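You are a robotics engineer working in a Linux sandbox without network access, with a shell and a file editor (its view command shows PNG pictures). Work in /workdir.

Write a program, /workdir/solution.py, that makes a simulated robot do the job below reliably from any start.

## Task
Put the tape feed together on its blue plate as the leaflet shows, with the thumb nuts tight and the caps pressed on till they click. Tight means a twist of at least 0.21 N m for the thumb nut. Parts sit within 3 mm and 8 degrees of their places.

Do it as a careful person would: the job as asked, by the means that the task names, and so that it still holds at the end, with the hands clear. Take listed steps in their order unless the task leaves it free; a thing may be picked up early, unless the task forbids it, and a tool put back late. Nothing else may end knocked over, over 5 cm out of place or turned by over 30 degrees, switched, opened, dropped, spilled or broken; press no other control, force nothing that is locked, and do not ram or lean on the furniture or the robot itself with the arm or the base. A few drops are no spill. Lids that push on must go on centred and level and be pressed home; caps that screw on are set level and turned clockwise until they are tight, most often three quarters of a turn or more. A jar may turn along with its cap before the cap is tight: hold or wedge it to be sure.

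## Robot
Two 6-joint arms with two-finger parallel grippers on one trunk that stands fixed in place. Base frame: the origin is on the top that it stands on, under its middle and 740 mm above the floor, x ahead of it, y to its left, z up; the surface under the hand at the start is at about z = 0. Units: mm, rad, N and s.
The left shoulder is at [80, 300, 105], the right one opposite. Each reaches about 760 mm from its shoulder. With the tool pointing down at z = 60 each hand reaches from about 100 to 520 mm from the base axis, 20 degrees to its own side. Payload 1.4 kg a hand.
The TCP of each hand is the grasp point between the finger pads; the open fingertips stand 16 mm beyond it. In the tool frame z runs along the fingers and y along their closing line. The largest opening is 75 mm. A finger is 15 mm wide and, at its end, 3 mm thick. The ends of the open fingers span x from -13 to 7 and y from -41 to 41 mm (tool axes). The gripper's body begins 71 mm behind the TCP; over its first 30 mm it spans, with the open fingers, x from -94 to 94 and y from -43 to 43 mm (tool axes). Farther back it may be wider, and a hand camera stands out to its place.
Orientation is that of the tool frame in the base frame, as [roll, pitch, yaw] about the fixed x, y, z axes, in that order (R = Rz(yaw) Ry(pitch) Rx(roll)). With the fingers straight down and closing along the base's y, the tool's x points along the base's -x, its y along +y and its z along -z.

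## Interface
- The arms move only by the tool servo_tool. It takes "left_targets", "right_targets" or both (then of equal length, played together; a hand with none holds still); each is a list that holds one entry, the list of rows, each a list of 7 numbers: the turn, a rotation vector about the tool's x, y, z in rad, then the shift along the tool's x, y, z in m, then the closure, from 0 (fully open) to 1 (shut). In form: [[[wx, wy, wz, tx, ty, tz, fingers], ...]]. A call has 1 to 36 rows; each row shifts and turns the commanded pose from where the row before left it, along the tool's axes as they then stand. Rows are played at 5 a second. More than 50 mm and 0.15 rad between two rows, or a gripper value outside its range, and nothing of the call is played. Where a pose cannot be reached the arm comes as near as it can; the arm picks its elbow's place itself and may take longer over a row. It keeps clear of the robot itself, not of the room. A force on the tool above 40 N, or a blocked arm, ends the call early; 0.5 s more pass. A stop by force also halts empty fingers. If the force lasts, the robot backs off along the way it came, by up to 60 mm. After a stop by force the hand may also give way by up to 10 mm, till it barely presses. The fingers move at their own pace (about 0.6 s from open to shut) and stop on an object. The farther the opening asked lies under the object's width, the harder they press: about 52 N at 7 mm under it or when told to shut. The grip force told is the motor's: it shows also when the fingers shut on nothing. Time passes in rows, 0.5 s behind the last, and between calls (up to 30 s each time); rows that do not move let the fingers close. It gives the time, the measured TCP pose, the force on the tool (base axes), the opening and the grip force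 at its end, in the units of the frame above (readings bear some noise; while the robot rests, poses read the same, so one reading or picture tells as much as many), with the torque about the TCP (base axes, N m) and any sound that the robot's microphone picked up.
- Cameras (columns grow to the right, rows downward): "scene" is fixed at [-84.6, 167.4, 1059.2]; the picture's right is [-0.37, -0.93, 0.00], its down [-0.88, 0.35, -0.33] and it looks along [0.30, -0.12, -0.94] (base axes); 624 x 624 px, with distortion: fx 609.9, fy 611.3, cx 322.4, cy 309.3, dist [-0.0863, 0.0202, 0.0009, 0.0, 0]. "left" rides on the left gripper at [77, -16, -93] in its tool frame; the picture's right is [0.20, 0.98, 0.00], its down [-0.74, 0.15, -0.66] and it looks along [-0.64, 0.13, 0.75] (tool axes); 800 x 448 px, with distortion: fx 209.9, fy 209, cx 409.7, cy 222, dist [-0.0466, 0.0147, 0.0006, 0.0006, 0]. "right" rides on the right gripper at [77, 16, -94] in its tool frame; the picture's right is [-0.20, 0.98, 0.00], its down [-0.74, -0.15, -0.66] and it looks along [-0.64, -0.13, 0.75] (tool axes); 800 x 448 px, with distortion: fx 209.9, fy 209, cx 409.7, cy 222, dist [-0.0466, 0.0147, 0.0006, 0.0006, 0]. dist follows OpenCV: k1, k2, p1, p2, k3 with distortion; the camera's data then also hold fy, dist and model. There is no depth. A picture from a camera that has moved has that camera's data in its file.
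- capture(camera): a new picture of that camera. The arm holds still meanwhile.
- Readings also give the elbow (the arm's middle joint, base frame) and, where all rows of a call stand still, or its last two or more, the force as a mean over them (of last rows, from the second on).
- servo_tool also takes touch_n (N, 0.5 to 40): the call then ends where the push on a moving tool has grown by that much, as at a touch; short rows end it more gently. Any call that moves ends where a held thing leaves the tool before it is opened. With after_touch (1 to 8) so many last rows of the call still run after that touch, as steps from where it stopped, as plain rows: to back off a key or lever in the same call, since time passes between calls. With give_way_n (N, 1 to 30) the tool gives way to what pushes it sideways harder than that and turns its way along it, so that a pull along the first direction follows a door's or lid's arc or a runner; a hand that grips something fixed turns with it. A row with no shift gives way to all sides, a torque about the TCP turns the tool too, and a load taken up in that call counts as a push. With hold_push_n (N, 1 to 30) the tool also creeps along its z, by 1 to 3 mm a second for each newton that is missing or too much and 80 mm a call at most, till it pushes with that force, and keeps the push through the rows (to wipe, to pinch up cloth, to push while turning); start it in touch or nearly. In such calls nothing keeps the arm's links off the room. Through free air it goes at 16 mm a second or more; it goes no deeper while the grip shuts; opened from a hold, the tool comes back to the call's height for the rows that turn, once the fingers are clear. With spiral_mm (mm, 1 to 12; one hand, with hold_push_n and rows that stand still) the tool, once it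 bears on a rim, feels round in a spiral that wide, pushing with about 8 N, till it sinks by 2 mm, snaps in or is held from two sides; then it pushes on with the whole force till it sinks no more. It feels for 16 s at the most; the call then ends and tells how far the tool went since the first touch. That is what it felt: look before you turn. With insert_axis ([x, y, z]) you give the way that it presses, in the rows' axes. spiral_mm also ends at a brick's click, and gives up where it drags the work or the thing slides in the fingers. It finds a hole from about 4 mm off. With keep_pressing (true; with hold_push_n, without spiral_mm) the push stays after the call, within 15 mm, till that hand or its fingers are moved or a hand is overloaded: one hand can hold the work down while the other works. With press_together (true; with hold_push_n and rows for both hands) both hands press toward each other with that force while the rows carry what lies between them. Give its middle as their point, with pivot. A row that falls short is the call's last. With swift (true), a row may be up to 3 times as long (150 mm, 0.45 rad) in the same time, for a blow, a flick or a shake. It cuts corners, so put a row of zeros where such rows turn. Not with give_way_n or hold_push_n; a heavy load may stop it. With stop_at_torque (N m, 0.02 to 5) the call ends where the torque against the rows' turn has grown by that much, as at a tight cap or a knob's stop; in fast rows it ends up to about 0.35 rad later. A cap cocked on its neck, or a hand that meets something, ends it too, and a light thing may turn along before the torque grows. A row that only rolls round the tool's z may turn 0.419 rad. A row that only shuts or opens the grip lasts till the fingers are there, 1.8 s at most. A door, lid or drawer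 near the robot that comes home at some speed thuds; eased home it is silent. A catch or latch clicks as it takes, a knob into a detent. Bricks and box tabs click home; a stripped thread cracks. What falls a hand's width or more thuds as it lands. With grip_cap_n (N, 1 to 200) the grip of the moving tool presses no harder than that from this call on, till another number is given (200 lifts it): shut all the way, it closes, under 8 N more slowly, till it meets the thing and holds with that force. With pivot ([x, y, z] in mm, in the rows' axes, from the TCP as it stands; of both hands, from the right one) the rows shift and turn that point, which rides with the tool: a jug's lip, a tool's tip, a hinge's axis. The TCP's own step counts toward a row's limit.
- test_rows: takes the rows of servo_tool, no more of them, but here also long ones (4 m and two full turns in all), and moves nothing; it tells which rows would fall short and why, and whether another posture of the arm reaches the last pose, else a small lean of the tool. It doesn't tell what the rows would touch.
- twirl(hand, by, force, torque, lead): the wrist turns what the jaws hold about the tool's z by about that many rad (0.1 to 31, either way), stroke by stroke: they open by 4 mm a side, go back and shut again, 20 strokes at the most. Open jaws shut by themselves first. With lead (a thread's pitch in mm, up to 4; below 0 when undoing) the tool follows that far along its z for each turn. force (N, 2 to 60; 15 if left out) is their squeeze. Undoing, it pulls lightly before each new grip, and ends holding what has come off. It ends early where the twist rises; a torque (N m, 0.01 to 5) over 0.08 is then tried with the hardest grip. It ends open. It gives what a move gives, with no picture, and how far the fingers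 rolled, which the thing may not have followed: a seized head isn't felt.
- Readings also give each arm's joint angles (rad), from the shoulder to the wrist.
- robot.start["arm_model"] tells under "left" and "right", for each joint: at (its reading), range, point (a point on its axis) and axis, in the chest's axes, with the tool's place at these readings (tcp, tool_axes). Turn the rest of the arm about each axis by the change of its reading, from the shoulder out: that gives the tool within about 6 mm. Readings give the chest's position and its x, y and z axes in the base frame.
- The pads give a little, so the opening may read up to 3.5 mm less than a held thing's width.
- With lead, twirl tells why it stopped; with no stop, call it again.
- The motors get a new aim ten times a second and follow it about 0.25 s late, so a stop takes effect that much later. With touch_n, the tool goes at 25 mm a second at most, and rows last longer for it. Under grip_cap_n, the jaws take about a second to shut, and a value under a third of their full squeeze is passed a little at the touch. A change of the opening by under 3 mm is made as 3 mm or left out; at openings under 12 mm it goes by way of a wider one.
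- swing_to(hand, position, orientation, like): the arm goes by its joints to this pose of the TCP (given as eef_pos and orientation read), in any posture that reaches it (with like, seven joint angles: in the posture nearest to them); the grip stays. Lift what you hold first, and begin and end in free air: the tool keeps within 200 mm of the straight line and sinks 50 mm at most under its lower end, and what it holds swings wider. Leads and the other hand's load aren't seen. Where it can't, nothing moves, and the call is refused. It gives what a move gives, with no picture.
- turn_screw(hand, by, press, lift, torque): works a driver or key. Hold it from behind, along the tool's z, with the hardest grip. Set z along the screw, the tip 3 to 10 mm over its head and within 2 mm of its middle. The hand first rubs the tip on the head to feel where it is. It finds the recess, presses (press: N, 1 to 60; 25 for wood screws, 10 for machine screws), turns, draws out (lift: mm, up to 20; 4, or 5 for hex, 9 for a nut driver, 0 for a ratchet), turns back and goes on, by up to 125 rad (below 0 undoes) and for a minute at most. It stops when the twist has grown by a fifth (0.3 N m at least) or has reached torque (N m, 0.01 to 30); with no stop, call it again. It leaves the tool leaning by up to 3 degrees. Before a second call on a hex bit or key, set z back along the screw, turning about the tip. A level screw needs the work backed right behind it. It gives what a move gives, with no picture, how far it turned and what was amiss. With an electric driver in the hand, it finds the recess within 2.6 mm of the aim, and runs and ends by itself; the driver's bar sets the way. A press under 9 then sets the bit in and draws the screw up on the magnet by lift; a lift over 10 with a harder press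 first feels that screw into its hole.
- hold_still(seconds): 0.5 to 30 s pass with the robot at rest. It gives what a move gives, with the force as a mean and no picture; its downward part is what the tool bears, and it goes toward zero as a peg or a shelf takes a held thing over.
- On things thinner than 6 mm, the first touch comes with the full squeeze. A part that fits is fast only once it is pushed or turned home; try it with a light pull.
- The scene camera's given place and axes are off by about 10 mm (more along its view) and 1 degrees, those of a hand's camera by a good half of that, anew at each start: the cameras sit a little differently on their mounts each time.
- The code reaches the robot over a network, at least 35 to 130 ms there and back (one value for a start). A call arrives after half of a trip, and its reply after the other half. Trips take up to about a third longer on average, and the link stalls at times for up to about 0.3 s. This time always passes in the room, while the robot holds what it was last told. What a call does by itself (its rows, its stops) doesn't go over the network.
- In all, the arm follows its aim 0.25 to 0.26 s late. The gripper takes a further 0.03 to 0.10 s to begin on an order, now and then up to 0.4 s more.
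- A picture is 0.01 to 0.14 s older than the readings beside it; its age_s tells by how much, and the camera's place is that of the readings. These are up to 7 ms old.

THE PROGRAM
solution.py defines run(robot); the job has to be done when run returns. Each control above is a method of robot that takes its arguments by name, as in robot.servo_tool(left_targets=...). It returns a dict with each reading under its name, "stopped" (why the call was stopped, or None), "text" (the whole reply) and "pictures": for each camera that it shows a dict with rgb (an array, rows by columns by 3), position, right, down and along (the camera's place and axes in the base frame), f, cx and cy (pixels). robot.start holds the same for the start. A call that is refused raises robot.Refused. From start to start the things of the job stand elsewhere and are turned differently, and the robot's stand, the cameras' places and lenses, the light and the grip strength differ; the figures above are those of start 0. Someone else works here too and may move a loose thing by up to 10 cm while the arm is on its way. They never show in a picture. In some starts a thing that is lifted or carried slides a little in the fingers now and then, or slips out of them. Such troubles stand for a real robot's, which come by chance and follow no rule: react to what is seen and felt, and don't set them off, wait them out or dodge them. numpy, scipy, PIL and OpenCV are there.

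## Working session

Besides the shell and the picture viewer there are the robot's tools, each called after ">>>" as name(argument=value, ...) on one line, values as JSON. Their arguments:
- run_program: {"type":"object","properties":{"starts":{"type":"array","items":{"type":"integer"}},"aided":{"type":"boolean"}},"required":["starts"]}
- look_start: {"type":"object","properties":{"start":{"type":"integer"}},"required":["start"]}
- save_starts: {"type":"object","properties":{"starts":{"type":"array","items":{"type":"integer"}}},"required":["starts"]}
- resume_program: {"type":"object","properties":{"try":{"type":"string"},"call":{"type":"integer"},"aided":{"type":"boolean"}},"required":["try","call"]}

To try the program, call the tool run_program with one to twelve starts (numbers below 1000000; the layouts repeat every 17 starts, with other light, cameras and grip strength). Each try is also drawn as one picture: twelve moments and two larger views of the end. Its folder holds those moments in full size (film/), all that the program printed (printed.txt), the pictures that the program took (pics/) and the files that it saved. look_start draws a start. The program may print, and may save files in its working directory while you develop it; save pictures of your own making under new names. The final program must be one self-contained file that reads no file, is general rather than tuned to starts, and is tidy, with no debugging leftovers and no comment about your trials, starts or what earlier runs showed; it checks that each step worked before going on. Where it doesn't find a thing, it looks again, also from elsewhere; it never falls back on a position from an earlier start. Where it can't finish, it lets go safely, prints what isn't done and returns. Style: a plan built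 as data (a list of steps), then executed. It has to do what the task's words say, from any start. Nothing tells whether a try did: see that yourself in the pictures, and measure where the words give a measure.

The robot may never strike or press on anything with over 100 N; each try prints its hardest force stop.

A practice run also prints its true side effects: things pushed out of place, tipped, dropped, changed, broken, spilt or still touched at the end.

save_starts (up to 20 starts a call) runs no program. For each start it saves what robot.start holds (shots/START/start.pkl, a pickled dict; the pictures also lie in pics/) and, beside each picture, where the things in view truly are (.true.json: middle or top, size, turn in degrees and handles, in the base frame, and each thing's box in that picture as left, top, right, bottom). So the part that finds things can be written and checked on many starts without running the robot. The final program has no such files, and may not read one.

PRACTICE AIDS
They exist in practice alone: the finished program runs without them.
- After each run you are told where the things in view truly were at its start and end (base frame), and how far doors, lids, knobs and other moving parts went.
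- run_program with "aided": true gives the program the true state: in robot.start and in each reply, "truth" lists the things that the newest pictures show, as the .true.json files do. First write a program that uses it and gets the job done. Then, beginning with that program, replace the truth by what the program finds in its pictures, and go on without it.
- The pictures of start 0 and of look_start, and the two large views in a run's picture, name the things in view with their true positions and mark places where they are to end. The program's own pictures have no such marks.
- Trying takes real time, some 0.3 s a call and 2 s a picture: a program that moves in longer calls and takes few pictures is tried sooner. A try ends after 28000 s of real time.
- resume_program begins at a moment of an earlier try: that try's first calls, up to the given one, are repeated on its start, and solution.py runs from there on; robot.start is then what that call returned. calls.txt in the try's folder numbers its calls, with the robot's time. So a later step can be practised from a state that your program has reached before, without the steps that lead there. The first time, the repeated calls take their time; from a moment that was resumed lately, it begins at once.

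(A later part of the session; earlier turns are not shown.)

>>> run_program(starts=[85,86,87,88,89,90,91,92,93,94])

```text
start 85: the program ran to its end; ended at 1165 s after 798 calls; force stops 0; side effects: none; picture: runs/049_start85/film.png
truly, at the start (base frame, mm): brake washer middle [114.0, 108.0, 4.0], turned 109.0 degrees; reel platter middle [285.0, 305.0, 12.0], turned 174.0 degrees; small tape reel middle [453.0, 189.0, 10.0], turned 50.0 degrees; keeper disc middle [464.0, 294.0, 8.0], turned -148.0 degrees; roller bush middle [260.0, -160.0, 5.0], turned 135.0 degrees; roller bush middle [111.0, 37.0, 5.0], turned -130.0 degrees; drive roller middle [477.0, -39.0, 11.0], turned -42.0 degrees; pinch roller middle [417.0, -405.0, 11.0], turned -48.0 degrees; roller bridge middle [239.0, -259.0, 5.0], turned -94.0 degrees; guide roller middle [214.0, 27.0, 12.0], turned 155.0 degrees; guide roller middle [425.0, -146.0, 12.0], turned 112.0 degrees; tape guide middle [495.0, -343.0, 20.0], turned -175.0 degrees; thumb nut middle [340.0, -162.0, 8.0], turned 16.0 degrees; thumb nut middle [479.0, -277.0, 8.0], turned -10.0 degrees; thumb nut middle [191.0, -109.0, 8.0], turned 74.0 degrees; post cap middle [215.0, -201.0, 8.0], turned -176.0 degrees
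truly, at the end (base frame, mm): reel platter middle [379.0, 100.0, 31.0], turned 141.0 degrees; small tape reel middle [379.0, 101.0, 32.0], turned 4.0 degrees; keeper disc middle [380.0, 101.0, 51.0], turned -179.0 degrees; drive roller middle [337.0, -46.0, 33.0], turned -1.0 degrees; pinch roller middle [392.0, -46.0, 33.0], turned 5.0 degrees; roller bridge middle [365.0, -46.0, 50.0], turned -90.0 degrees; guide roller middle [410.0, 8.0, 32.0], turned 133.0 degrees; guide roller middle [317.0, 38.0, 32.0], turned 95.0 degrees; tape guide middle [364.0, -97.0, 32.0], turned -90.0 degrees; thumb nut middle [338.0, -46.0, 62.0], turned -18.0 degrees; thumb nut middle [392.0, -46.0, 62.0], turned 82.0 degrees; thumb nut middle [380.0, 100.0, 66.0], turned 91.0 degrees; post cap middle [317.0, 38.0, 53.0], turned -154.0 degrees; post cap middle [410.0, 8.0, 53.0], turned 125.0 degrees; white mailer left inner wall middle [110.0, -601.0, 2.0], turned to 0.0 degrees (shut 90.0, open 0.0); white mailer left wall top middle [110.0, -635.0, 2.0], turned to 0.0 degrees (shut 90.0, open 0.0)
truly, parts that move: white mailer left inner wall turns from 90 (shut) to 0 (open) degrees: 0 at the start, 0 to 0 on the way, 0 at the end; white mailer left wall top turns from 90 (shut) to 0 (open) degrees: 0 at the start, 0 to 0 on the way, 0 at the end
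thumb nut on the far axle: the thumb nut sits too far askew in the fingers
The tape feed is put together.

start 86: the program ran to its end; ended at 1251 s after 812 calls; force stops 0; side effects: none; picture: runs/049_start86/film.png
truly, at the start (base frame, mm): brake washer middle [212.0, 48.0, 4.0], turned 107.0 degrees; reel platter middle [175.0, 294.0, 12.0], turned 14.0 degrees; small tape reel middle [481.0, 192.0, 10.0], turned -105.0 degrees; keeper disc middle [389.0, 337.0, 8.0], turned 126.0 degrees; roller bush middle [292.0, -199.0, 5.0], turned 5.0 degrees; roller bush middle [357.0, -321.0, 5.0], turned 95.0 degrees; drive roller middle [489.0, -126.0, 11.0], turned 115.0 degrees; pinch roller middle [221.0, -284.0, 11.0], turned -52.0 degrees; roller bridge middle [540.0, -316.0, 5.0], turned -130.0 degrees; guide roller middle [118.0, 36.0, 12.0], turned -12.0 degrees; guide roller middle [437.0, -205.0, 12.0], turned -166.0 degrees; tape guide middle [238.0, -102.0, 20.0], turned 52.0 degrees; thumb nut middle [280.0, 359.0, 8.0], turned -15.0 degrees; thumb nut middle [142.0, -87.0, 8.0], turned -178.0 degrees; thumb nut middle [155.0, -176.0, 8.0], turned -5.0 degrees; post cap middle [113.0, -38.0, 8.0], turned 72.0 degrees
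truly, at the end (base frame, mm): reel platter middle [379.0, 150.0, 31.0], turned -40.0 degrees; small tape reel middle [380.0, 149.0, 32.0], turned -116.0 degrees; keeper disc middle [380.0, 149.0, 51.0], turned 94.0 degrees; drive roller middle [337.0, 4.0, 33.0], turned 110.0 degrees; pinch roller middle [392.0, 3.0, 33.0], turned 16.0 degrees; roller bridge middle [366.0, 4.0, 50.0], turned -89.0 degrees; guide roller middle [410.0, 58.0, 32.0], turned 117.0 degrees; guide roller middle [317.0, 88.0, 32.0], turned -125.0 degrees; tape guide middle [364.0, -46.0, 32.0], turned 90.0 degrees; thumb nut middle [380.0, 150.0, 66.0], turned -76.0 degrees; thumb nut middle [392.0, 4.0, 62.0], turned -159.0 degrees; thumb nut middle [338.0, 4.0, 62.0], turned 10.0 degrees; post cap middle [410.0, 58.0, 53.0], turned 120.0 degrees; post cap middle [317.0, 88.0, 53.0], turned 2.0 degrees; long partition middle [229.0, 535.0, 17.0], turned -90.0 degrees; white mailer left inner wall middle [110.0, -551.0, 2.0], turned to 0.0 degrees (shut 90.0, open 0.0)
truly, parts that move: white mailer left inner wall turns from 90 (shut) to 0 (open) degrees: 0 at the start, 0 to 0 on the way, 0 at the end
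The tape feed is put together.

start 87: the program ran to its end; ended at 1182 s after 837 calls; force stops 0; side effects: none; picture: runs/049_start87/film.png
truly, at the start (base frame, mm): brake washer middle [439.0, 169.0, 4.0], turned 73.0 degrees; reel platter middle [353.0, 130.0, 12.0], turned 9.0 degrees; small tape reel middle [472.0, 95.0, 10.0], turned -8.0 degrees; keeper disc middle [178.0, 56.0, 8.0], turned -41.0 degrees; roller bush middle [261.0, -172.0, 5.0], turned 165.0 degrees; roller bush middle [478.0, -259.0, 5.0], turned 17.0 degrees; drive roller middle [404.0, -323.0, 11.0], turned 88.0 degrees; pinch roller middle [397.0, -408.0, 11.0], turned -5.0 degrees; roller bridge middle [109.0, -130.0, 5.0], turned -127.0 degrees; guide roller middle [480.0, -169.0, 12.0], turned 54.0 degrees; guide roller middle [480.0, -49.0, 12.0], turned -50.0 degrees; tape guide middle [164.0, -244.0, 20.0], turned -101.0 degrees; thumb nut middle [172.0, -25.0, 8.0], turned -82.0 degrees; thumb nut middle [231.0, -109.0, 8.0], turned -49.0 degrees; thumb nut middle [123.0, 145.0, 8.0], turned 141.0 degrees; post cap middle [315.0, -322.0, 8.0], turned -149.0 degrees
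truly, at the end (base frame, mm): reel platter middle [380.0, 0.0, 31.0], turned -4.0 degrees; small tape reel middle [380.0, 0.0, 32.0], turned -40.0 degrees; keeper disc middle [380.0, 0.0, 51.0], turned -70.0 degrees; drive roller middle [337.0, -146.0, 33.0], turned 91.0 degrees; pinch roller middle [393.0, -146.0, 33.0], turned 63.0 degrees; roller bridge middle [366.0, -146.0, 50.0], turned 90.0 degrees; guide roller middle [410.0, -92.0, 32.0], turned 83.0 degrees; guide roller middle [317.0, -62.0, 32.0], turned -31.0 degrees; tape guide middle [366.0, -196.0, 32.0], turned 91.0 degrees; thumb nut middle [380.0, 0.0, 66.0], turned -141.0 degrees; thumb nut middle [392.0, -146.0, 62.0], turned -124.0 degrees; thumb nut middle [338.0, -146.0, 62.0], turned 67.0 degrees; post cap middle [410.0, -92.0, 53.0], turned -81.0 degrees; post cap middle [317.0, -62.0, 53.0], turned -92.0 degrees; purple sample box middle [235.0, -675.0, 9.0], turned 0.0 degrees; white mailer left inner wall middle [110.0, -701.0, 2.0], turned to 0.0 degrees (shut 90.0, open 0.0)
truly, parts that move: white mailer left inner wall turns from 90 (shut) to 0 (open) degrees: 0 at the start, 0 to 0 on the way, 0 at the end
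pinch roller on the far axle: the pinch roller slipped out of the fingers
tape guide on the pins: the tape guide slipped out of the fingers
The tape feed is put together.

start 88: the program ran to its end; ended at 1269 s after 860 calls; force stops 0; side effects: none; picture: runs/049_start88/film.png
truly, at the start (base frame, mm): brake washer middle [465.0, 323.0, 4.0], turned 92.0 degrees; reel platter middle [340.0, 235.0, 12.0], turned -90.0 degrees; small tape reel middle [486.0, 73.0, 10.0], turned -11.0 degrees; keeper disc middle [203.0, 241.0, 8.0], turned 171.0 degrees; roller bush middle [276.0, -360.0, 5.0], turned 36.0 degrees; roller bush middle [364.0, -182.0, 5.0], turned 89.0 degrees; drive roller middle [198.0, -25.0, 11.0], turned -7.0 degrees; pinch roller middle [455.0, -312.0, 11.0], turned 171.0 degrees; roller bridge middle [448.0, -147.0, 5.0], turned 91.0 degrees; guide roller middle [190.0, 38.0, 12.0], turned -103.0 degrees; guide roller middle [242.0, -252.0, 12.0], turned -162.0 degrees; tape guide middle [203.0, -112.0, 20.0], turned 45.0 degrees; thumb nut middle [459.0, -87.0, 8.0], turned -133.0 degrees; thumb nut middle [494.0, 262.0, 8.0], turned 110.0 degrees; thumb nut middle [469.0, 180.0, 8.0], turned -76.0 degrees; post cap middle [361.0, -249.0, 8.0], turned 53.0 degrees
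truly, at the end (base frame, mm): reel platter middle [380.0, 99.0, 31.0], turned -110.0 degrees; small tape reel middle [381.0, 99.0, 32.0], turned -1.0 degrees; keeper disc middle [380.0, 100.0, 51.0], turned 131.0 degrees; drive roller middle [337.0, -46.0, 33.0], turned 127.0 degrees; pinch roller middle [393.0, -46.0, 33.0], turned -148.0 degrees; roller bridge middle [366.0, -46.0, 50.0], turned 90.0 degrees; guide roller middle [317.0, 37.0, 32.0], turned -90.0 degrees; guide roller middle [410.0, 8.0, 32.0], turned -66.0 degrees; tape guide middle [365.0, -96.0, 32.0], turned 89.0 degrees; thumb nut middle [392.0, -46.0, 62.0], turned -110.0 degrees; thumb nut middle [380.0, 100.0, 66.0], turned 34.0 degrees; thumb nut middle [338.0, -46.0, 62.0], turned -129.0 degrees; post cap middle [410.0, 8.0, 53.0], turned 85.0 degrees; post cap middle [317.0, 38.0, 53.0], turned -63.0 degrees; purple sample box middle [235.0, -575.0, 9.0], turned 0.0 degrees; white mailer left inner wall middle [110.0, -601.0, 2.0], turned to 0.0 degrees (shut 90.0, open 0.0)
truly, parts that move: white mailer left inner wall turns from 90 (shut) to 0 (open) degrees: 0 at the start, 0 to 0 on the way, 0 at the end
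drive roller on the near axle: the drive roller slipped out of the fingers
reel on the platter: the reel does not sit in the fingers as it should
The tape feed is put together.

start 89: the program ran to its end; ended at 1249 s after 853 calls; force stops 0; side effects: none; picture: runs/049_start89/film.png
truly, at the start (base frame, mm): brake washer middle [174.0, 140.0, 4.0], turned 107.0 degrees; reel platter middle [258.0, 248.0, 12.0], turned -106.0 degrees; small tape reel middle [439.0, 81.0, 10.0], turned -88.0 degrees; keeper disc middle [453.0, 181.0, 8.0], turned -105.0 degrees; roller bush middle [264.0, -225.0, 5.0], turned -87.0 degrees; roller bush middle [358.0, -230.0, 5.0], turned -53.0 degrees; drive roller middle [207.0, -330.0, 11.0], turned -14.0 degrees; pinch roller middle [191.0, -184.0, 11.0], turned 130.0 degrees; roller bridge middle [436.0, -136.0, 5.0], turned -26.0 degrees; guide roller middle [507.0, -387.0, 12.0], turned 46.0 degrees; guide roller middle [91.0, -56.0, 12.0], turned -154.0 degrees; tape guide middle [344.0, -377.0, 20.0], turned 2.0 degrees; thumb nut middle [116.0, 221.0, 8.0], turned -52.0 degrees; thumb nut middle [293.0, 160.0, 8.0], turned -94.0 degrees; thumb nut middle [49.0, 74.0, 8.0], turned 177.0 degrees; post cap middle [288.0, -293.0, 8.0], turned 111.0 degrees
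truly, at the end (base frame, mm): reel platter middle [330.0, 50.0, 31.0], turned -134.0 degrees; small tape reel middle [329.0, 50.0, 32.0], turned -117.0 degrees; keeper disc middle [330.0, 50.0, 51.0], turned -132.0 degrees; roller bush middle [287.0, -96.0, 17.0], turned -33.0 degrees; drive roller middle [287.0, -96.0, 33.0], turned 28.0 degrees; pinch roller middle [342.0, -96.0, 33.0], turned 136.0 degrees; roller bridge middle [316.0, -95.0, 50.0], turned -90.0 degrees; guide roller middle [360.0, -42.0, 32.0], turned 101.0 degrees; guide roller middle [267.0, -12.0, 32.0], turned 142.0 degrees; tape guide middle [315.0, -147.0, 32.0], turned 90.0 degrees; thumb nut middle [288.0, -96.0, 62.0], turned 174.0 degrees; thumb nut middle [330.0, 50.0, 66.0], turned -140.0 degrees; thumb nut middle [342.0, -96.0, 62.0], turned 160.0 degrees; post cap middle [360.0, -42.0, 53.0], turned 151.0 degrees; post cap middle [267.0, -12.0, 53.0], turned -80.0 degrees; purple sample box middle [185.0, -625.0, 9.0], turned 0.0 degrees
The tape feed is put together.

start 90: the program ran to its end; ended at 1228 s after 807 calls; force stops 0; side effects: none; picture: runs/049_start90/film.png
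truly, at the start (base frame, mm): brake washer middle [351.0, 324.0, 4.0], turned -32.0 degrees; reel platter middle [340.0, 235.0, 12.0], turned -90.0 degrees; small tape reel middle [449.0, 184.0, 10.0], turned 116.0 degrees; keeper disc middle [463.0, 289.0, 8.0], turned 99.0 degrees; roller bush middle [202.0, -275.0, 5.0], turned 120.0 degrees; roller bush middle [480.0, -44.0, 5.0], turned -17.0 degrees; drive roller middle [206.0, -108.0, 11.0], turned 57.0 degrees; pinch roller middle [331.0, -175.0, 11.0], turned 102.0 degrees; roller bridge middle [533.0, -270.0, 5.0], turned -176.0 degrees; guide roller middle [429.0, -253.0, 12.0], turned -151.0 degrees; guide roller middle [317.0, -383.0, 12.0], turned 34.0 degrees; tape guide middle [102.0, -4.0, 20.0], turned 144.0 degrees; thumb nut middle [236.0, 322.0, 8.0], turned 160.0 degrees; thumb nut middle [255.0, 123.0, 8.0], turned -80.0 degrees; thumb nut middle [148.0, 134.0, 8.0], turned 137.0 degrees; post cap middle [82.0, -149.0, 8.0], turned -126.0 degrees
truly, at the end (base frame, mm): reel platter middle [380.0, 100.0, 31.0], turned -109.0 degrees; keeper disc middle [379.0, 100.0, 51.0], turned 68.0 degrees; drive roller middle [338.0, -47.0, 33.0], turned 17.0 degrees; pinch roller middle [392.0, -47.0, 33.0], turned 114.0 degrees; roller bridge middle [366.0, -47.0, 50.0], turned -90.0 degrees; guide roller middle [410.0, 8.0, 32.0], turned -110.0 degrees; guide roller middle [317.0, 38.0, 32.0], turned 103.0 degrees; tape guide middle [365.0, -96.0, 32.0], turned 89.0 degrees; thumb nut middle [338.0, -46.0, 62.0], turned -27.0 degrees; thumb nut middle [392.0, -46.0, 62.0], turned -94.0 degrees; thumb nut middle [380.0, 100.0, 66.0], turned 149.0 degrees; post cap middle [317.0, 38.0, 53.0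], turned -123.0 degrees; post cap middle [410.0, 8.0, 53.0], turned -36.0 degrees; white mailer left inner wall middle [110.0, -601.0, 2.0], turned to 0.0 degrees (shut 90.0, open 0.0); long partition middle [229.0, 485.0, 17.0], turned -90.0 degrees; white mailer left wall top middle [110.0, -635.0, 2.0], turned to 0.0 degrees (shut 90.0, open 0.0)
truly, parts that move: white mailer left inner wall turns from 90 (shut) to 0 (open) degrees: 0 at the start, 0 to 0 on the way, 0 at the end; white mailer left wall top turns from 90 (shut) to 0 (open) degrees: 0 at the start, 0 to 0 on the way, 0 at the end
The tape feed is put together.

start 91: the program ran to its end; ended at 1184 s after 821 calls; force stops 0; side effects: none; picture: runs/049_start91/film.png
truly, at the start (base frame, mm): brake washer middle [278.0, 241.0, 4.0], turned 7.0 degrees; reel platter middle [342.0, 162.0, 12.0], turned 86.0 degrees; small tape reel middle [472.0, -29.0, 10.0], turned 50.0 degrees; keeper disc middle [454.0, 190.0, 8.0], turned -151.0 degrees; roller bush middle [174.0, -237.0, 5.0], turned 72.0 degrees; roller bush middle [245.0, -322.0, 5.0], turned 55.0 degrees; drive roller middle [295.0, -246.0, 11.0], turned -111.0 degrees; pinch roller middle [639.0, -310.0, 11.0], turned 49.0 degrees; roller bridge middle [444.0, -229.0, 5.0], turned -176.0 degrees; guide roller middle [557.0, 260.0, 12.0], turned -161.0 degrees; guide roller middle [122.0, 22.0, 12.0], turned -121.0 degrees; tape guide middle [190.0, -159.0, 20.0], turned -142.0 degrees; thumb nut middle [244.0, 113.0, 8.0], turned -107.0 degrees; thumb nut middle [182.0, 128.0, 8.0], turned 36.0 degrees; thumb nut middle [258.0, 186.0, 8.0], turned 159.0 degrees; post cap middle [259.0, -105.0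, 8.0], turned -164.0 degrees
truly, at the end (base frame, mm): reel platter middle [380.0, 50.0, 31.0], turned 74.0 degrees; keeper disc middle [380.0, 51.0, 51.0], turned -173.0 degrees; drive roller middle [338.0, -96.0, 33.0], turned -119.0 degrees; pinch roller middle [392.0, -95.0, 33.0], turned 67.0 degrees; roller bridge middle [366.0, -96.0, 50.0], turned 90.0 degrees; guide roller middle [317.0, -12.0, 32.0], turned 143.0 degrees; guide roller middle [410.0, -42.0, 32.0], turned -164.0 degrees; tape guide middle [366.0, -146.0, 32.0], turned 89.0 degrees; thumb nut middle [380.0, 50.0, 66.0], turned -122.0 degrees; thumb nut middle [392.0, -96.0, 62.0], turned -27.0 degrees; thumb nut middle [338.0, -96.0, 62.0], turned 107.0 degrees; post cap middle [317.0, -12.0, 53.0], turned -115.0 degrees; post cap middle [410.0, -42.0, 53.0], turned -121.0 degrees; purple sample box middle [235.0, -625.0, 9.0], turned 0.0 degrees; white mailer left inner wall middle [110.0, -651.0, 2.0], turned to 0.0 degrees (shut 90.0, open 0.0); long partition middle [229.0, 435.0, 17.0], turned -90.0 degrees
truly, parts that move: white mailer left inner wall turns from 90 (shut) to 0 (open) degrees: 0 at the start, 0 to 0 on the way, 0 at the end
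guide roller on the near guide post: the guide roller is not where it was seen before
The tape feed is put together.

start 92: the program ran to its end; ended at 1215 s after 823 calls; force stops 0; side effects: none; picture: runs/049_start92/film.png
truly, at the start (base frame, mm): brake washer middle [199.0, 203.0, 4.0], turned 107.0 degrees; reel platter middle [197.0, 330.0, 12.0], turned 50.0 degrees; small tape reel middle [489.0, 149.0, 10.0], turned 84.0 degrees; keeper disc middle [433.0, 291.0, 8.0], turned 88.0 degrees; roller bush middle [241.0, 118.0, 5.0], turned -8.0 degrees; roller bush middle [292.0, -246.0, 5.0], turned -106.0 degrees; drive roller middle [215.0, 36.0, 11.0], turned -90.0 degrees; pinch roller middle [252.0, -89.0, 11.0], turned 134.0 degrees; roller bridge middle [423.0, -203.0, 5.0], turned -37.0 degrees; guide roller middle [480.0, -23.0, 12.0], turned -84.0 degrees; guide roller middle [440.0, -360.0, 12.0], turned 154.0 degrees; tape guide middle [145.0, -158.0, 20.0], turned -13.0 degrees; thumb nut middle [340.0, 344.0, 8.0], turned 110.0 degrees; thumb nut middle [174.0, -79.0, 8.0], turned -3.0 degrees; thumb nut middle [143.0, 46.0, 8.0], turned -131.0 degrees; post cap middle [358.0, -220.0, 8.0], turned 111.0 degrees
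truly, at the end (base frame, mm): reel platter middle [380.0, 150.0, 31.0], turned -20.0 degrees; small tape reel middle [380.0, 149.0, 32.0], turned 62.0 degrees; keeper disc middle [379.0, 150.0, 51.0], turned 63.0 degrees; drive roller middle [337.0, 4.0, 33.0], turned -154.0 degrees; pinch roller middle [392.0, 3.0, 33.0], turned 127.0 degrees; roller bridge middle [366.0, 5.0, 50.0], turned -90.0 degrees; guide roller middle [317.0, 88.0, 32.0], turned -48.0 degrees; guide roller middle [410.0, 58.0, 32.0], turned -134.0 degrees; tape guide middle [365.0, -46.0, 32.0], turned -90.0 degrees; thumb nut middle [380.0, 150.0, 66.0], turned 49.0 degrees; thumb nut middle [338.0, 4.0, 62.0], turned 5.0 degrees; thumb nut middle [392.0, 4.0, 62.0], turned -40.0 degrees; post cap middle [410.0, 58.0, 53.0], turned 142.0 degrees; post cap middle [317.0, 88.0, 53.0], turned 92.0 degrees; long partition middle [229.0, 535.0, 17.0], turned -90.0 degrees; white mailer left inner wall middle [110.0, -551.0, 2.0], turned to 0.0 degrees (shut 90.0, open 0.0)
truly, parts that move: white mailer left inner wall turns from 90 (shut) to 0 (open) degrees: 0 at the start, 0 to 0 on the way, 0 at the end
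The tape feed is put together.

start 93: the program ran to its end; ended at 1189 s after 821 calls; force stops 0; side effects: none; picture: runs/049_start93/film.png
truly, at the start (base frame, mm): brake washer middle [310.0, 210.0, 4.0], turned 139.0 degrees; reel platter middle [102.0, 126.0, 12.0], turned -76.0 degrees; small tape reel middle [480.0, -75.0, 10.0], turned -115.0 degrees; keeper disc middle [492.0, 296.0, 8.0], turned -138.0 degrees; roller bush middle [334.0, -179.0, 5.0], turned -169.0 degrees; roller bush middle [444.0, -303.0, 5.0], turned -137.0 degrees; drive roller middle [255.0, -231.0, 11.0], turned -105.0 degrees; pinch roller middle [364.0, -273.0, 11.0], turned -95.0 degrees; roller bridge middle [362.0, -372.0, 5.0], turned 3.0 degrees; guide roller middle [461.0, 198.0, 12.0], turned 153.0 degrees; guide roller middle [246.0, 138.0, 12.0], turned 61.0 degrees; tape guide middle [198.0, -41.0, 20.0], turned -74.0 degrees; thumb nut middle [133.0, -171.0, 8.0], turned 114.0 degrees; thumb nut middle [235.0, -97.0, 8.0], turned 40.0 degrees; thumb nut middle [484.0, 47.0, 8.0], turned -96.0 degrees; post cap middle [516.0, -253.0, 8.0], turned 119.0 degrees
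truly, at the end (base frame, mm): reel platter middle [380.0, 100.0, 31.0], turned -26.0 degrees; small tape reel middle [381.0, 100.0, 32.0], turned -93.0 degrees; keeper disc middle [380.0, 99.0, 51.0], turned -168.0 degrees; drive roller middle [337.0, -46.0, 33.0], turned -112.0 degrees; pinch roller middle [391.0, -46.0, 33.0], turned -95.0 degrees; roller bridge middle [364.0, -46.0, 50.0], turned 90.0 degrees; guide roller middle [410.0, 8.0, 32.0], turned -144.0 degrees; guide roller middle [317.0, 38.0, 32.0], turned 27.0 degrees; tape guide middle [365.0, -96.0, 32.0], turned -91.0 degrees; thumb nut middle [392.0, -46.0, 62.0], turned 106.0 degrees; thumb nut middle [380.0, 100.0, 66.0], turned 81.0 degrees; thumb nut middle [338.0, -46.0, 62.0], turned -107.0 degrees; post cap middle [317.0, 38.0, 53.0], turned 165.0 degrees; post cap middle [410.0, 8.0, 53.0], turned 124.0 degrees; long partition middle [229.0, 485.0, 17.0], turned -90.0 degrees; white mailer left inner wall middle [110.0, -601.0, 2.0], turned to 0.0 degrees (shut 90.0, open 0.0)
truly, parts that move: white mailer left inner wall turns from 90 (shut) to 0 (open) degrees: 0 at the start, 0 to 0 on the way, 0 at the end
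thumb nut on the far axle: the thumb nut is not where it was seen before
The tape feed is put together.

start 94: the program ran to its end; ended at 1155 s after 785 calls; force stops 0; side effects: none; picture: runs/049_start94/film.png
truly, at the start (base frame, mm): brake washer middle [232.0, 31.0, 4.0], turned 136.0 degrees; reel platter middle [132.0, 76.0, 12.0], turned 15.0 degrees; small tape reel middle [328.0, 271.0, 10.0], turned 118.0 degrees; keeper disc middle [474.0, 284.0, 8.0], turned -136.0 degrees; roller bush middle [558.0, -252.0, 5.0], turned 154.0 degrees; roller bush middle [221.0, -110.0, 5.0], turned 71.0 degrees; drive roller middle [166.0, -250.0, 11.0], turned -112.0 degrees; pinch roller middle [442.0, -195.0, 11.0], turned 89.0 degrees; roller bridge middle [498.0, 116.0, 5.0], turned -7.0 degrees; guide roller middle [174.0, -40.0, 12.0], turned -23.0 degrees; guide roller middle [449.0, -275.0, 12.0], turned 56.0 degrees; tape guide middle [455.0, -139.0, 20.0], turned 82.0 degrees; thumb nut middle [230.0, 313.0, 8.0], turned 138.0 degrees; thumb nut middle [370.0, -191.0, 8.0], turned 74.0 degrees; thumb nut middle [340.0, -263.0, 8.0], turned -44.0 degrees; post cap middle [143.0, -166.0, 8.0], turned 8.0 degrees
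truly, at the end (base frame, mm): reel platter middle [380.0, 101.0, 31.0], turned 55.0 degrees; small tape reel middle [379.0, 100.0, 32.0], turned 93.0 degrees; keeper disc middle [380.0, 101.0, 51.0], turned -165.0 degrees; drive roller middle [337.0, -46.0, 33.0], turned -109.0 degrees; pinch roller middle [392.0, -47.0, 33.0], turned 65.0 degrees; roller bridge middle [364.0, -45.0, 50.0], turned 90.0 degrees; guide roller middle [317.0, 38.0, 32.0], turned 1.0 degrees; guide roller middle [411.0, 8.0, 32.0], turned 98.0 degrees; tape guide middle [364.0, -96.0, 32.0], turned 89.0 degrees; thumb nut middle [380.0, 100.0, 66.0], turned 45.0 degrees; thumb nut middle [392.0, -46.0, 62.0], turned 73.0 degrees; thumb nut middle [338.0, -46.0, 62.0], turned -25.0 degrees; post cap middle [317.0, 38.0, 53.0], turned 33.0 degrees; post cap middle [410.0, 8.0, 53.0], turned 110.0 degrees; white mailer left inner wall middle [110.0, -601.0, 2.0], turned to 0.0 degrees (shut 90.0, open 0.0); purple sample box middle [235.0, -575.0, 9.0], turned 0.0 degrees
truly, parts that move: white mailer left inner wall turns from 90 (shut) to 0 (open) degrees: 0 at the start, 0 to 0 on the way, 0 at the end
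The tape feed is put together.
```

```bash
cd /workdir; python dev/dg.py 049 | sed 's/off \[[^]]*\];* *//g' | cut -c1-330
```

```text
== 049_start85
   cal plate [376.1  19.    0. ] yaw -0.00; leaflet[178.20.50.1]yaw-0.00
   11 tape cost 3.3 right lean 0.36 grip(56.4,0); sup plate 0.61 @80
   14 thumb low 5.76
   15 thumb thread_on !! the thumb nut sits too far askew in the fingers') @100
== 049_start86
   cal plate [361.6  83.    0. ] yaw 0.04; leaflet[178.0.4-0.]yaw-0.00
   1 bush low 30.61; low 30.87; low 29.23
   4 pinch low 21.33
   9 bridge low 25.02
   14 thumb strokes 11 0.07 0.3 0.26 0.27 0.34 0.37 0.41 0.44
   16 thumb sup thumb 0.65 @111
== 049_start87
   cal plate [360.1 -81.8   0. ] yaw -0.01; leaflet[174.-109.10.]yaw0.02
   0 bush low 31.02
   4 pinch [266] stopped in row 3 (right hand): the held thing left the tool; the commanded; pick_up !! e pinch roller slipped out of the fingers') @44
   11 tape [521] stopped in row 4 (right hand): the held thing left the tool; the commanded; thread_on !! e tape guide slipped out of the fingers') @82; sup tape  0.24 @83; height None @83; sup tape  0.16 @84; height None @84; sup tape  0.43 @87
   14 thumb 
   15 thumb [995] None ["right hand out of reach, approached as far as the arm can: row 1 (r; height 3.20 @109
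== 049_start88
   cal plate [364.2   7.5   0. ] yaw -0.02; leaflet[178.8-0.10.1]yaw-0.00
   5 drive [291] stopped in row 9 (right hand): the held thing left the tool; the commanded; thread_on !! e drive roller slipped out of the fingers') @50; sup drive 0.19 @51; height None @51; sup drive 0.23 @52; height None @52; sup drive 0.16 @53; height None @53
   8 reel SEARCH; sup reel 0.36 @73; pick_up !! the reel does not sit in the fingers as it should') @73; [457] stopped in row 1 (left hand): the held thing left the tool; the commanded; SEARCH
   11 tape sup plate 0.67 @94
   14 thumb low 7.67
   16 thumb strokes 15 0.08 0.15 0.38 0.45
== 049_start89
   cal plate [305.8 -35.    0. ] yaw -0.03; leaflet[184.2-78.6-0.]yaw0.02
   0 bush height 3.23 @25
   9 bridge low 27.46
   11 tape sup plate 0.64 @80; sup plate 0.61 @81
   14 thumb strokes 12 0.02 0.27 0.28 0.35 0.32 0.27 0.19 0.21 0.18 0.16|0.03 0.28 0.39 0.49; height 3.14 @96
   15 thumb strokes 12 -0.03 0.2 0.35 0.38 0.39 0.35 0.32 0.29 0.26 0.2|-0.08 0.21 0.32 0.47
   16 thumb RELAY cost 4.1 left lean 0.20 grip(27.5,0); low 8.95; low 6.66; sup thumb 0.60 @111; height None @111
== 049_start90
   cal plate [360.8  29.6   0. ] yaw 0.04; leaflet[168.91.80.1]yaw-0.02
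   9 bridge RELAY cost 6.4 right lean 0.20 grip(26,25,skew)
   11 tape cost 3.4 right lean 0.20 grip(56.4,0)
   13 cap SEARCH
   15 thumb 
== 049_start91
   cal plate [358.2 -37.    0. ] yaw -0.03; leaflet[180.812.20.2]yaw-0.00
   5 drive sup plate 0.61 @50; sup plate 0.66 @51
   7 guide pick_up !! the guide roller is not where it was seen before') @57; low 31.98
   8 reel low 18.13
   14 thumb strokes 12 -0.05 0.14 0.27 0.28 0.24 0.22 0.21 0.12 0.17 0.2|0.01 0.22 0.39 0.47
   16 thumb cost 3.1 right lean 0.36 grip(27.5,0); 
== 049_start92
   cal plate [356.9  69.1   0. ] yaw -0.00; leaflet[178.41.30.1]yaw-0.00
   7 guide low 31.49
   8 reel low 17.81
   9 bridge low 26.16
   14 thumb strokes 12 0.08 0.26 0.34 0.3 0.29 0.27 0.2 0.23 0.17 0.13|0.06 0.27 0.4 0.44; height 3.86 @99
== 049_start93
   cal plate [358.1  38.5   0. ] yaw 0.05; leaflet[177.60.3-0.]yaw-0.00
   9 bridge low 26.82; low 24.54
   15 thumb pick_up !! the thumb nut is not where it was seen before') @99; 
== 049_start94
   cal plate [368.5  16.    0. ] yaw -0.01; leaflet[177.1-13.10.1]yaw-0.01
   0 bush low 32.59
   4 pinch low 22.78
   11 tape cost 3.3 right lean 0.48 grip(56.4,0); sup plate 0.67 @82
   16 thumb low 8.65; sup thumb 0.59 @109; height None @109
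```

View /workdir/runs/049_start90/film.png

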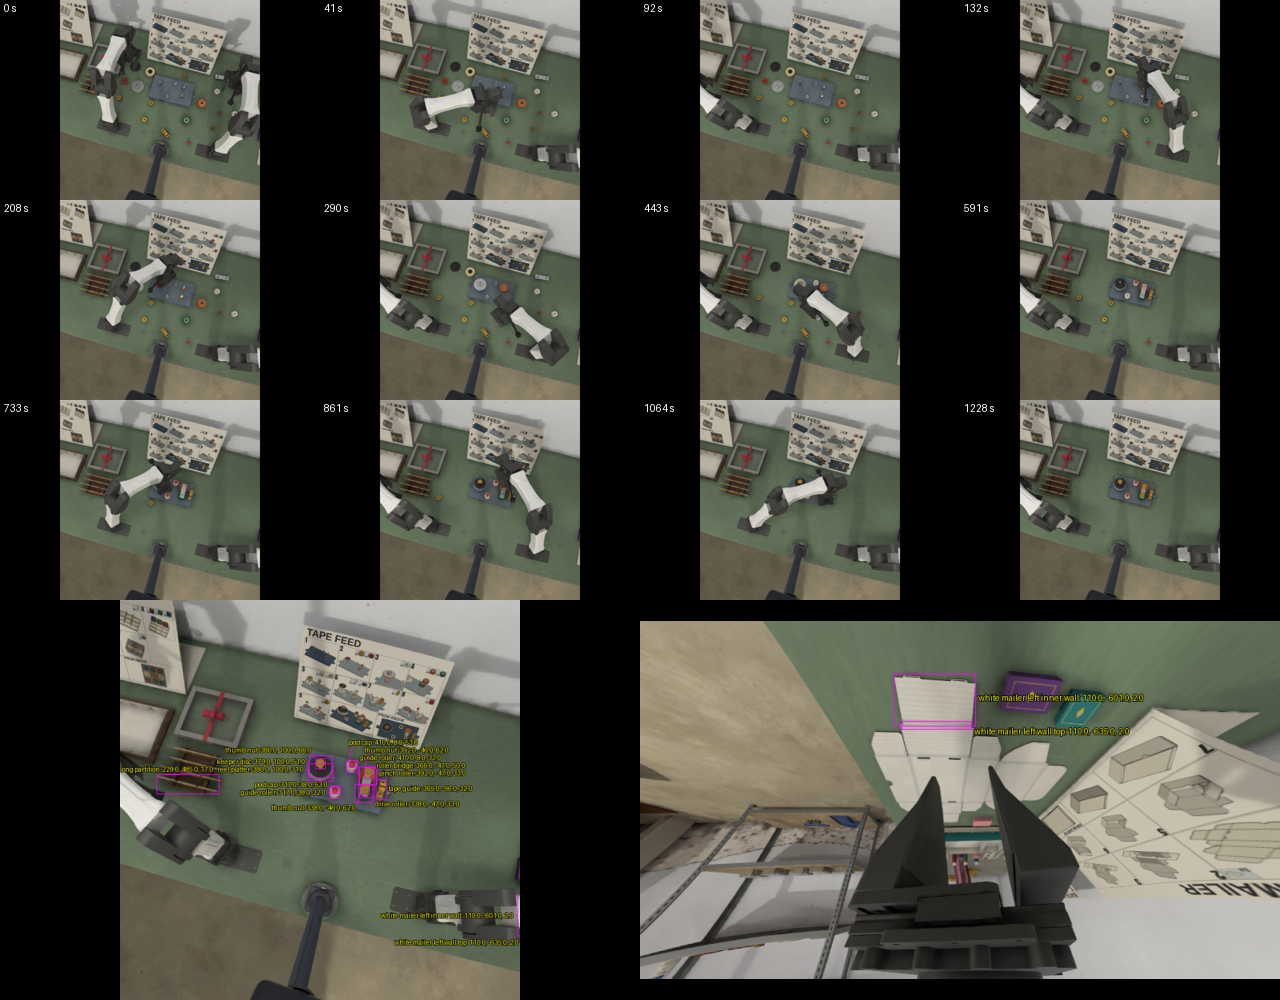

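```bash
cd /workdir && cat dev/st.sh; dev/st.sh 049_start85 15 30 | cut -c1-260; echo ......; grep -n "out of reach" runs/049_start87/log.txt | cut -c1-400; awk 'length>120' src/*.py | wc -l; awk 'length>130' src/*.py | wc -l
```

```text
#!/bin/bash
# dev/st.sh RUN STEP [maxlines]
awk -v s="STEP $2 " -v n="STEP $(($2+1)) " 'index($0,s){f=1} index($0,n){f=0} f' runs/$1/log.txt | grep -v "      fit\|      \. \|take_in $\|-> None\|take_hold off" | sed 's/  */ /g' | cut -c1-${W:-190} | head -${3:-60}
 769 STEP 15 thumb nut on the far axle
 776 allowed_move -> cost 1.2 right lean 0.12 grip(27.5,0) from [ 490.2 -277. -0.3] yaw 0.05 score 0.97 to [404.7 -46.3 54.6] yaw 0.63 final True
 780 shot 98 15:pick_up
 780 take_in thumb nut 490,-278 0.96
 783 shot 99 15:pick_up
 790 shot 100 15:pick_up
 790 thread_on !! Mishap('the thumb nut sits too far askew in the fingers')
 801 lower -> 0.89
 803 allowed_move -> cost 1.0 right lean 0.12 grip(27.5,0) from [190. -25. 0.] yaw 1.13 score 1.00 to [404.7 -46.3 54.6] yaw 0.36 final True
 806 shot 101 15:pick_up
 806 take_in thumb nut 190,-25 0.97 | thumb nut 355,-162 0.84
 809 shot 102 15:pick_up
 814 shot 103 15:pick_up
 819 shot 104 15:thread_on
 826 lower -> 0.34
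 826 thread_on -> [404.6 -47.2 54.3] yaw 1.99
 968 >> stopped in row 8 (right hand): the torque grew by the amount asked; the commanded pose is now the measured one ['stopped in row 8 (right hand): the torque grew by the amount asked; t
 974 tighten -> True
 978 shot 105 15:height_on_post
 978 height_on_post -> 2.43
......
611:   995     >> None ["right hand out of reach, approached as far as the arm can: row 1 (row 1: the arm can't take that pose from this posture; short by 0.0 mm and 0.052 rad)"]
25
1
```

```bash
cd /workdir && grep -n -B6 -A8 "out of reach" runs/049_start87/log.txt | cut -c1-250; dev/st.sh 049_start88 8 45 | cut -c1-240
```

```text
605-   990       . 3 p [ 29.5 -67.8  77.7] yaw -0.33 lag [ 0.7 -0.9  0. ] F [5.8, 1.8, 4.7] T [-0.21, 0.32, 0.3] op 26.3 54.9
606-   991       . 3 p [ 29.5 -67.8  77.7] yaw -0.34 lag [ 0.9 -0.8  0. ] F [2.6, 2.5, 3.8] T [-0.2, -0.14, 0.3] op 26.3 54.5
607-   992       . 3 p [ 29.3 -67.9  77.6] yaw -0.36 lag [ 0.7 -0.8 -0.1] F [-4.7, -1.3, -0.2] T [0.1, -0.26, 0.38] op 26.3 55.0
608-   993       . 3 p [ 29.3 -68.   77.7] yaw -0.39 lag [ 0.7 -0.9 -0.1] F [-3.8, 0.2, -0.2] T [-0.04, -0.26, 0.46] op 26.3 54.9
609-   993    tighten -> True
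610-   993    screw_down -> None
611:   995     >> None ["right hand out of reach, approached as far as the arm can: row 1 (row 1: the arm can't take that pose from this posture; short by 0.0 mm and 0.052 rad)"]
612-   997     shot 109 15:height_on_post
613-   997       fit plate sup 0.83 col 0.91 sh 0.32 moved [-1.9  1.1 -0.1  0.2  0.1  0.3]
614-   997       fit thumb nut sup 0.92 col 0.97 sh 1.00 moved [ 0.7 -0.6  3.2  0.7  0.8  0. ]
615-   997    height_on_post -> 3.20
616-   997 STEP 16 thumb nut on the near axle
617-   997    allowed_move -> cost 0.6 right lean 0.12 grip(27.5,0) from [122.7 147.3   0.2] yaw 1.43 score 0.89 to [ 332.6 -146.2   54.6] yaw 0.51 final True
618-  1002     shot 110 16:pick_up
619-  1002    take_in thumb nut 123,148 0.88
 412 STEP 8 reel on the platter
 419 take_in cap 95,-130 1.00 | cap 355,-261 0.98 | thumb nut 498,249 0.88 | thumb nut 454,-101 0.79 | bridge 442,-162 0.71 | reel 459,691 0.51
 429 shot 69 8:search
 429 take_in thumb nut 458,-100 0.88 | cap 355,-262 0.97 | bridge 444,-161 0.95 | tape guide 199,-120 0.76 | cap 92,-129 0.95
 432 shot 70 8:search
 432 take_in reel 488,60 0.90 | bridge 443,-161 1.00 | thumb nut 455,-101 0.90 | cap 353,-262 0.94
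 439 allowed_move -> cost 1.5 left lean 0.24 grip(57.5,0) from [487.6 60.1 -0.6] yaw 0.03 score 0.90 to [380.9 88.1 23. ] yaw -0.58 final True
 445 shot 71 8:pick_up
 445 take_in reel 487,59 0.96 | thumb nut 472,167 0.92 | thumb nut 499,249 0.84 | thumb nut 457,-102 0.87
 448 shot 72 8:pick_up
 456 shot 73 8:pick_up
 456 pick_up !! Mishap('the reel does not sit in the fingers as it should')
 457 >> stopped in row 1 (left hand): the held thing left the tool; the commanded pose is now the measured one ['stopped in row 1 (left hand): the held thing left the tool; the commanded pos
 464 take_in cap 95,-130 1.00 | cap 355,-261 1.00 | thumb nut 454,-101 0.78 | thumb nut 499,249 0.81 | bridge 442,-162 0.67 | reel 439,662 0.60
 473 shot 74 8:search
 473 take_in cap 354,-262 1.00 | thumb nut 456,-101 0.88 | tape guide 198,-120 0.86 | bridge 443,-162 0.98 | cap 92,-129 0.74
 476 shot 75 8:search
 476 take_in thumb nut 455,-100 0.91 | bridge 443,-161 1.00 | cap 353,-261 0.95 | reel 495,58 0.81
 483 allowed_move -> cost 1.7 left lean 0.24 grip(57.5,0) from [494.8 57.6 -0.5] yaw -0.78 score 0.81 to [380.9 88.1 23. ] yaw -0.58 final True
 490 shot 76 8:pick_up
 490 take_in reel 495,55 0.99 | bridge 443,-162 0.96 | thumb nut 456,-103 0.88
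 495 shot 77 8:pick_up
 500 shot 78 8:pick_up
 504 shot 79 8:thread_on
 517 lower -> -0.73
 517 thread_on -> [381. 86.8 24.1] yaw -0.58
 519 shot 80 8:height_on_post
 519 height_on_post -> -0.21
```

```bash
cd /workdir && awk 'length>120 {print FILENAME":"FNR": "length": "$0}' src/*.py; python -m pyflakes --version 2>&1 | head -1; python -m pycodestyle --version 2>&1 | head -1
```

```text
src/a_geometry.py:217: 123:         return [(self.pose(points), tangents @ self.back.R) for points, tangents in self.solid.edges(self.back(eye), step)]
src/b_kit.py:74: 124:             return [tight] + [replace(tight, tips=tight.tips + 1.5 + tight.width / 12, slant=way * 0.22) for way in (-1, 1)]
src/b_kit.py:85: 125:         return Kind([Tipped(solid, pose) for solid in (*self.solids, *self.ends)], self.hues, [], self.name + ' on its side',
src/b_kit.py:101: 123:                   'brass', [(x, 0, 20, 3.6) for x in (-19.2, 19.2)], 'tape guide', [Grip(18, 8), Grip(56.4, 5, np.pi / 2)])
src/c_vision.py:90: 128:             rims = cv2.findContours(cv2.morphologyEx(mask, cv2.MORPH_OPEN, disc), cv2.RETR_EXTERNAL, cv2.CHAIN_APPROX_SIMPLE)[0]
src/c_vision.py:93: 130:             found += [hull for hull in hulls if cv2.contourArea(hull) > 20 and all(overlap(hull, other) < 0.6 for other in found)]
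src/c_vision.py:175: 122:         offsets = middles[best] + np.clip(0.5 * (after - before) / np.maximum(2 * peak - before - after, 1e-6), -0.6, 0.6)
src/c_vision.py:218: 129:             rates = ((shot.project(world[:, None] + 0.01 * np.eye(3)) - pixels[:, None]) * outline.normals[:, None]).sum(2) * 100
src/c_vision.py:251: 128:     blue = sum(shot.from_above('blue', TOP + DECK * UP) - shot.from_above('top white cream', TOP + DECK * UP) for shot in shots)
src/c_vision.py:256: 129:         match = cv2.filter2D(blue.clip(-1, 1), -1, deck / deck.sum() - border / border.sum(), borderType=cv2.BORDER_CONSTANT) / 2
src/c_vision.py:265: 133:     fits = [best_fit(shot, plate, prior, screens, 12, start) for start in (*(fit.pose for fit in fits), Pose(patch.p, plate.pose.R))]
src/c_vision.py:311: 126:     """The part fitted to the picture near where it is guessed to be. One that leans has more play, and so counts for less."""
src/c_vision.py:342: 122:     """The heights on which a part that shows at this pixel may rest: that of the top or the plate, and of parts on it."""
src/c_vision.py:346: 122:     tops = [(body.pose.p[2] + solid.z1, body.pose.inverse, solid) for body in assembly[1:] for solid in body.shape.solids]
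src/c_vision.py:378: 124:                 for guess in guess_parts(shot, kind, kind in fallen, shot.blobs(kind.hues, clear), assembly, covers, grain)]
src/c_vision.py:382: 130:         if part.score > 0.4 and all(flat_gap(part.middle, other.middle) > 17 and overlap(shot.hull(part), shot.hull(other)) < 0.45
src/e_hand.py:145: 121:         """Joint readings for a pose taken up to that height, leaning outward and rolled as far as the wrist needs it."""
src/f_bench.py:94: 127:             poses = (hand.hanging(hand.chain.bearing(middle) + swing * hand.outward, radius, height, roll * hand.outward, lean)
src/f_bench.py:117: 121:                        select=lambda p: (p[:, 0] > -47) & (p[:, 2] > -53) & ((p[:, 0] < 6.9) | (np.abs(p[:, 1]) > 39.5)))
src/f_bench.py:140: 123:         found = find_parts(shot, list(dict.fromkeys(self.wanted)), self.mislaid, self.assembly(), screens, grain, expected)
src/f_bench.py:157: 123:         if shot.grain(part.middle) > grain or any(screen.cuts(shot.pose.p, part.middle[None], 3)[0] for screen in screens):
src/f_bench.py:166: 124:         seen = [part for part in self.loose if kind in (part.shape, part.shape.upright) and part.score * worth(part) > score
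src/g_plan.py:43: 128:         if not self.kind.upright or abs(self.tool.R[0, 2] + np.sin(-RIGHTING[0] if self.grip.yaw == 0 else RIGHTING[1])) > 0.01:
src/g_plan.py:128: 122:     return min((best_stance(bench, hold, Pose(spot), hold.hover, hold.wide, hold.raised, any_way=True) for spot in spots),
src/h_steps.py:19: 124:     part = next((part for part in bench.loose if part.shape is kind and flat_gap(part.pose.p, move.part.pose.p) < 20), None)
python3.13: No module named pyflakes
python3.13: No module named pycodestyle
```

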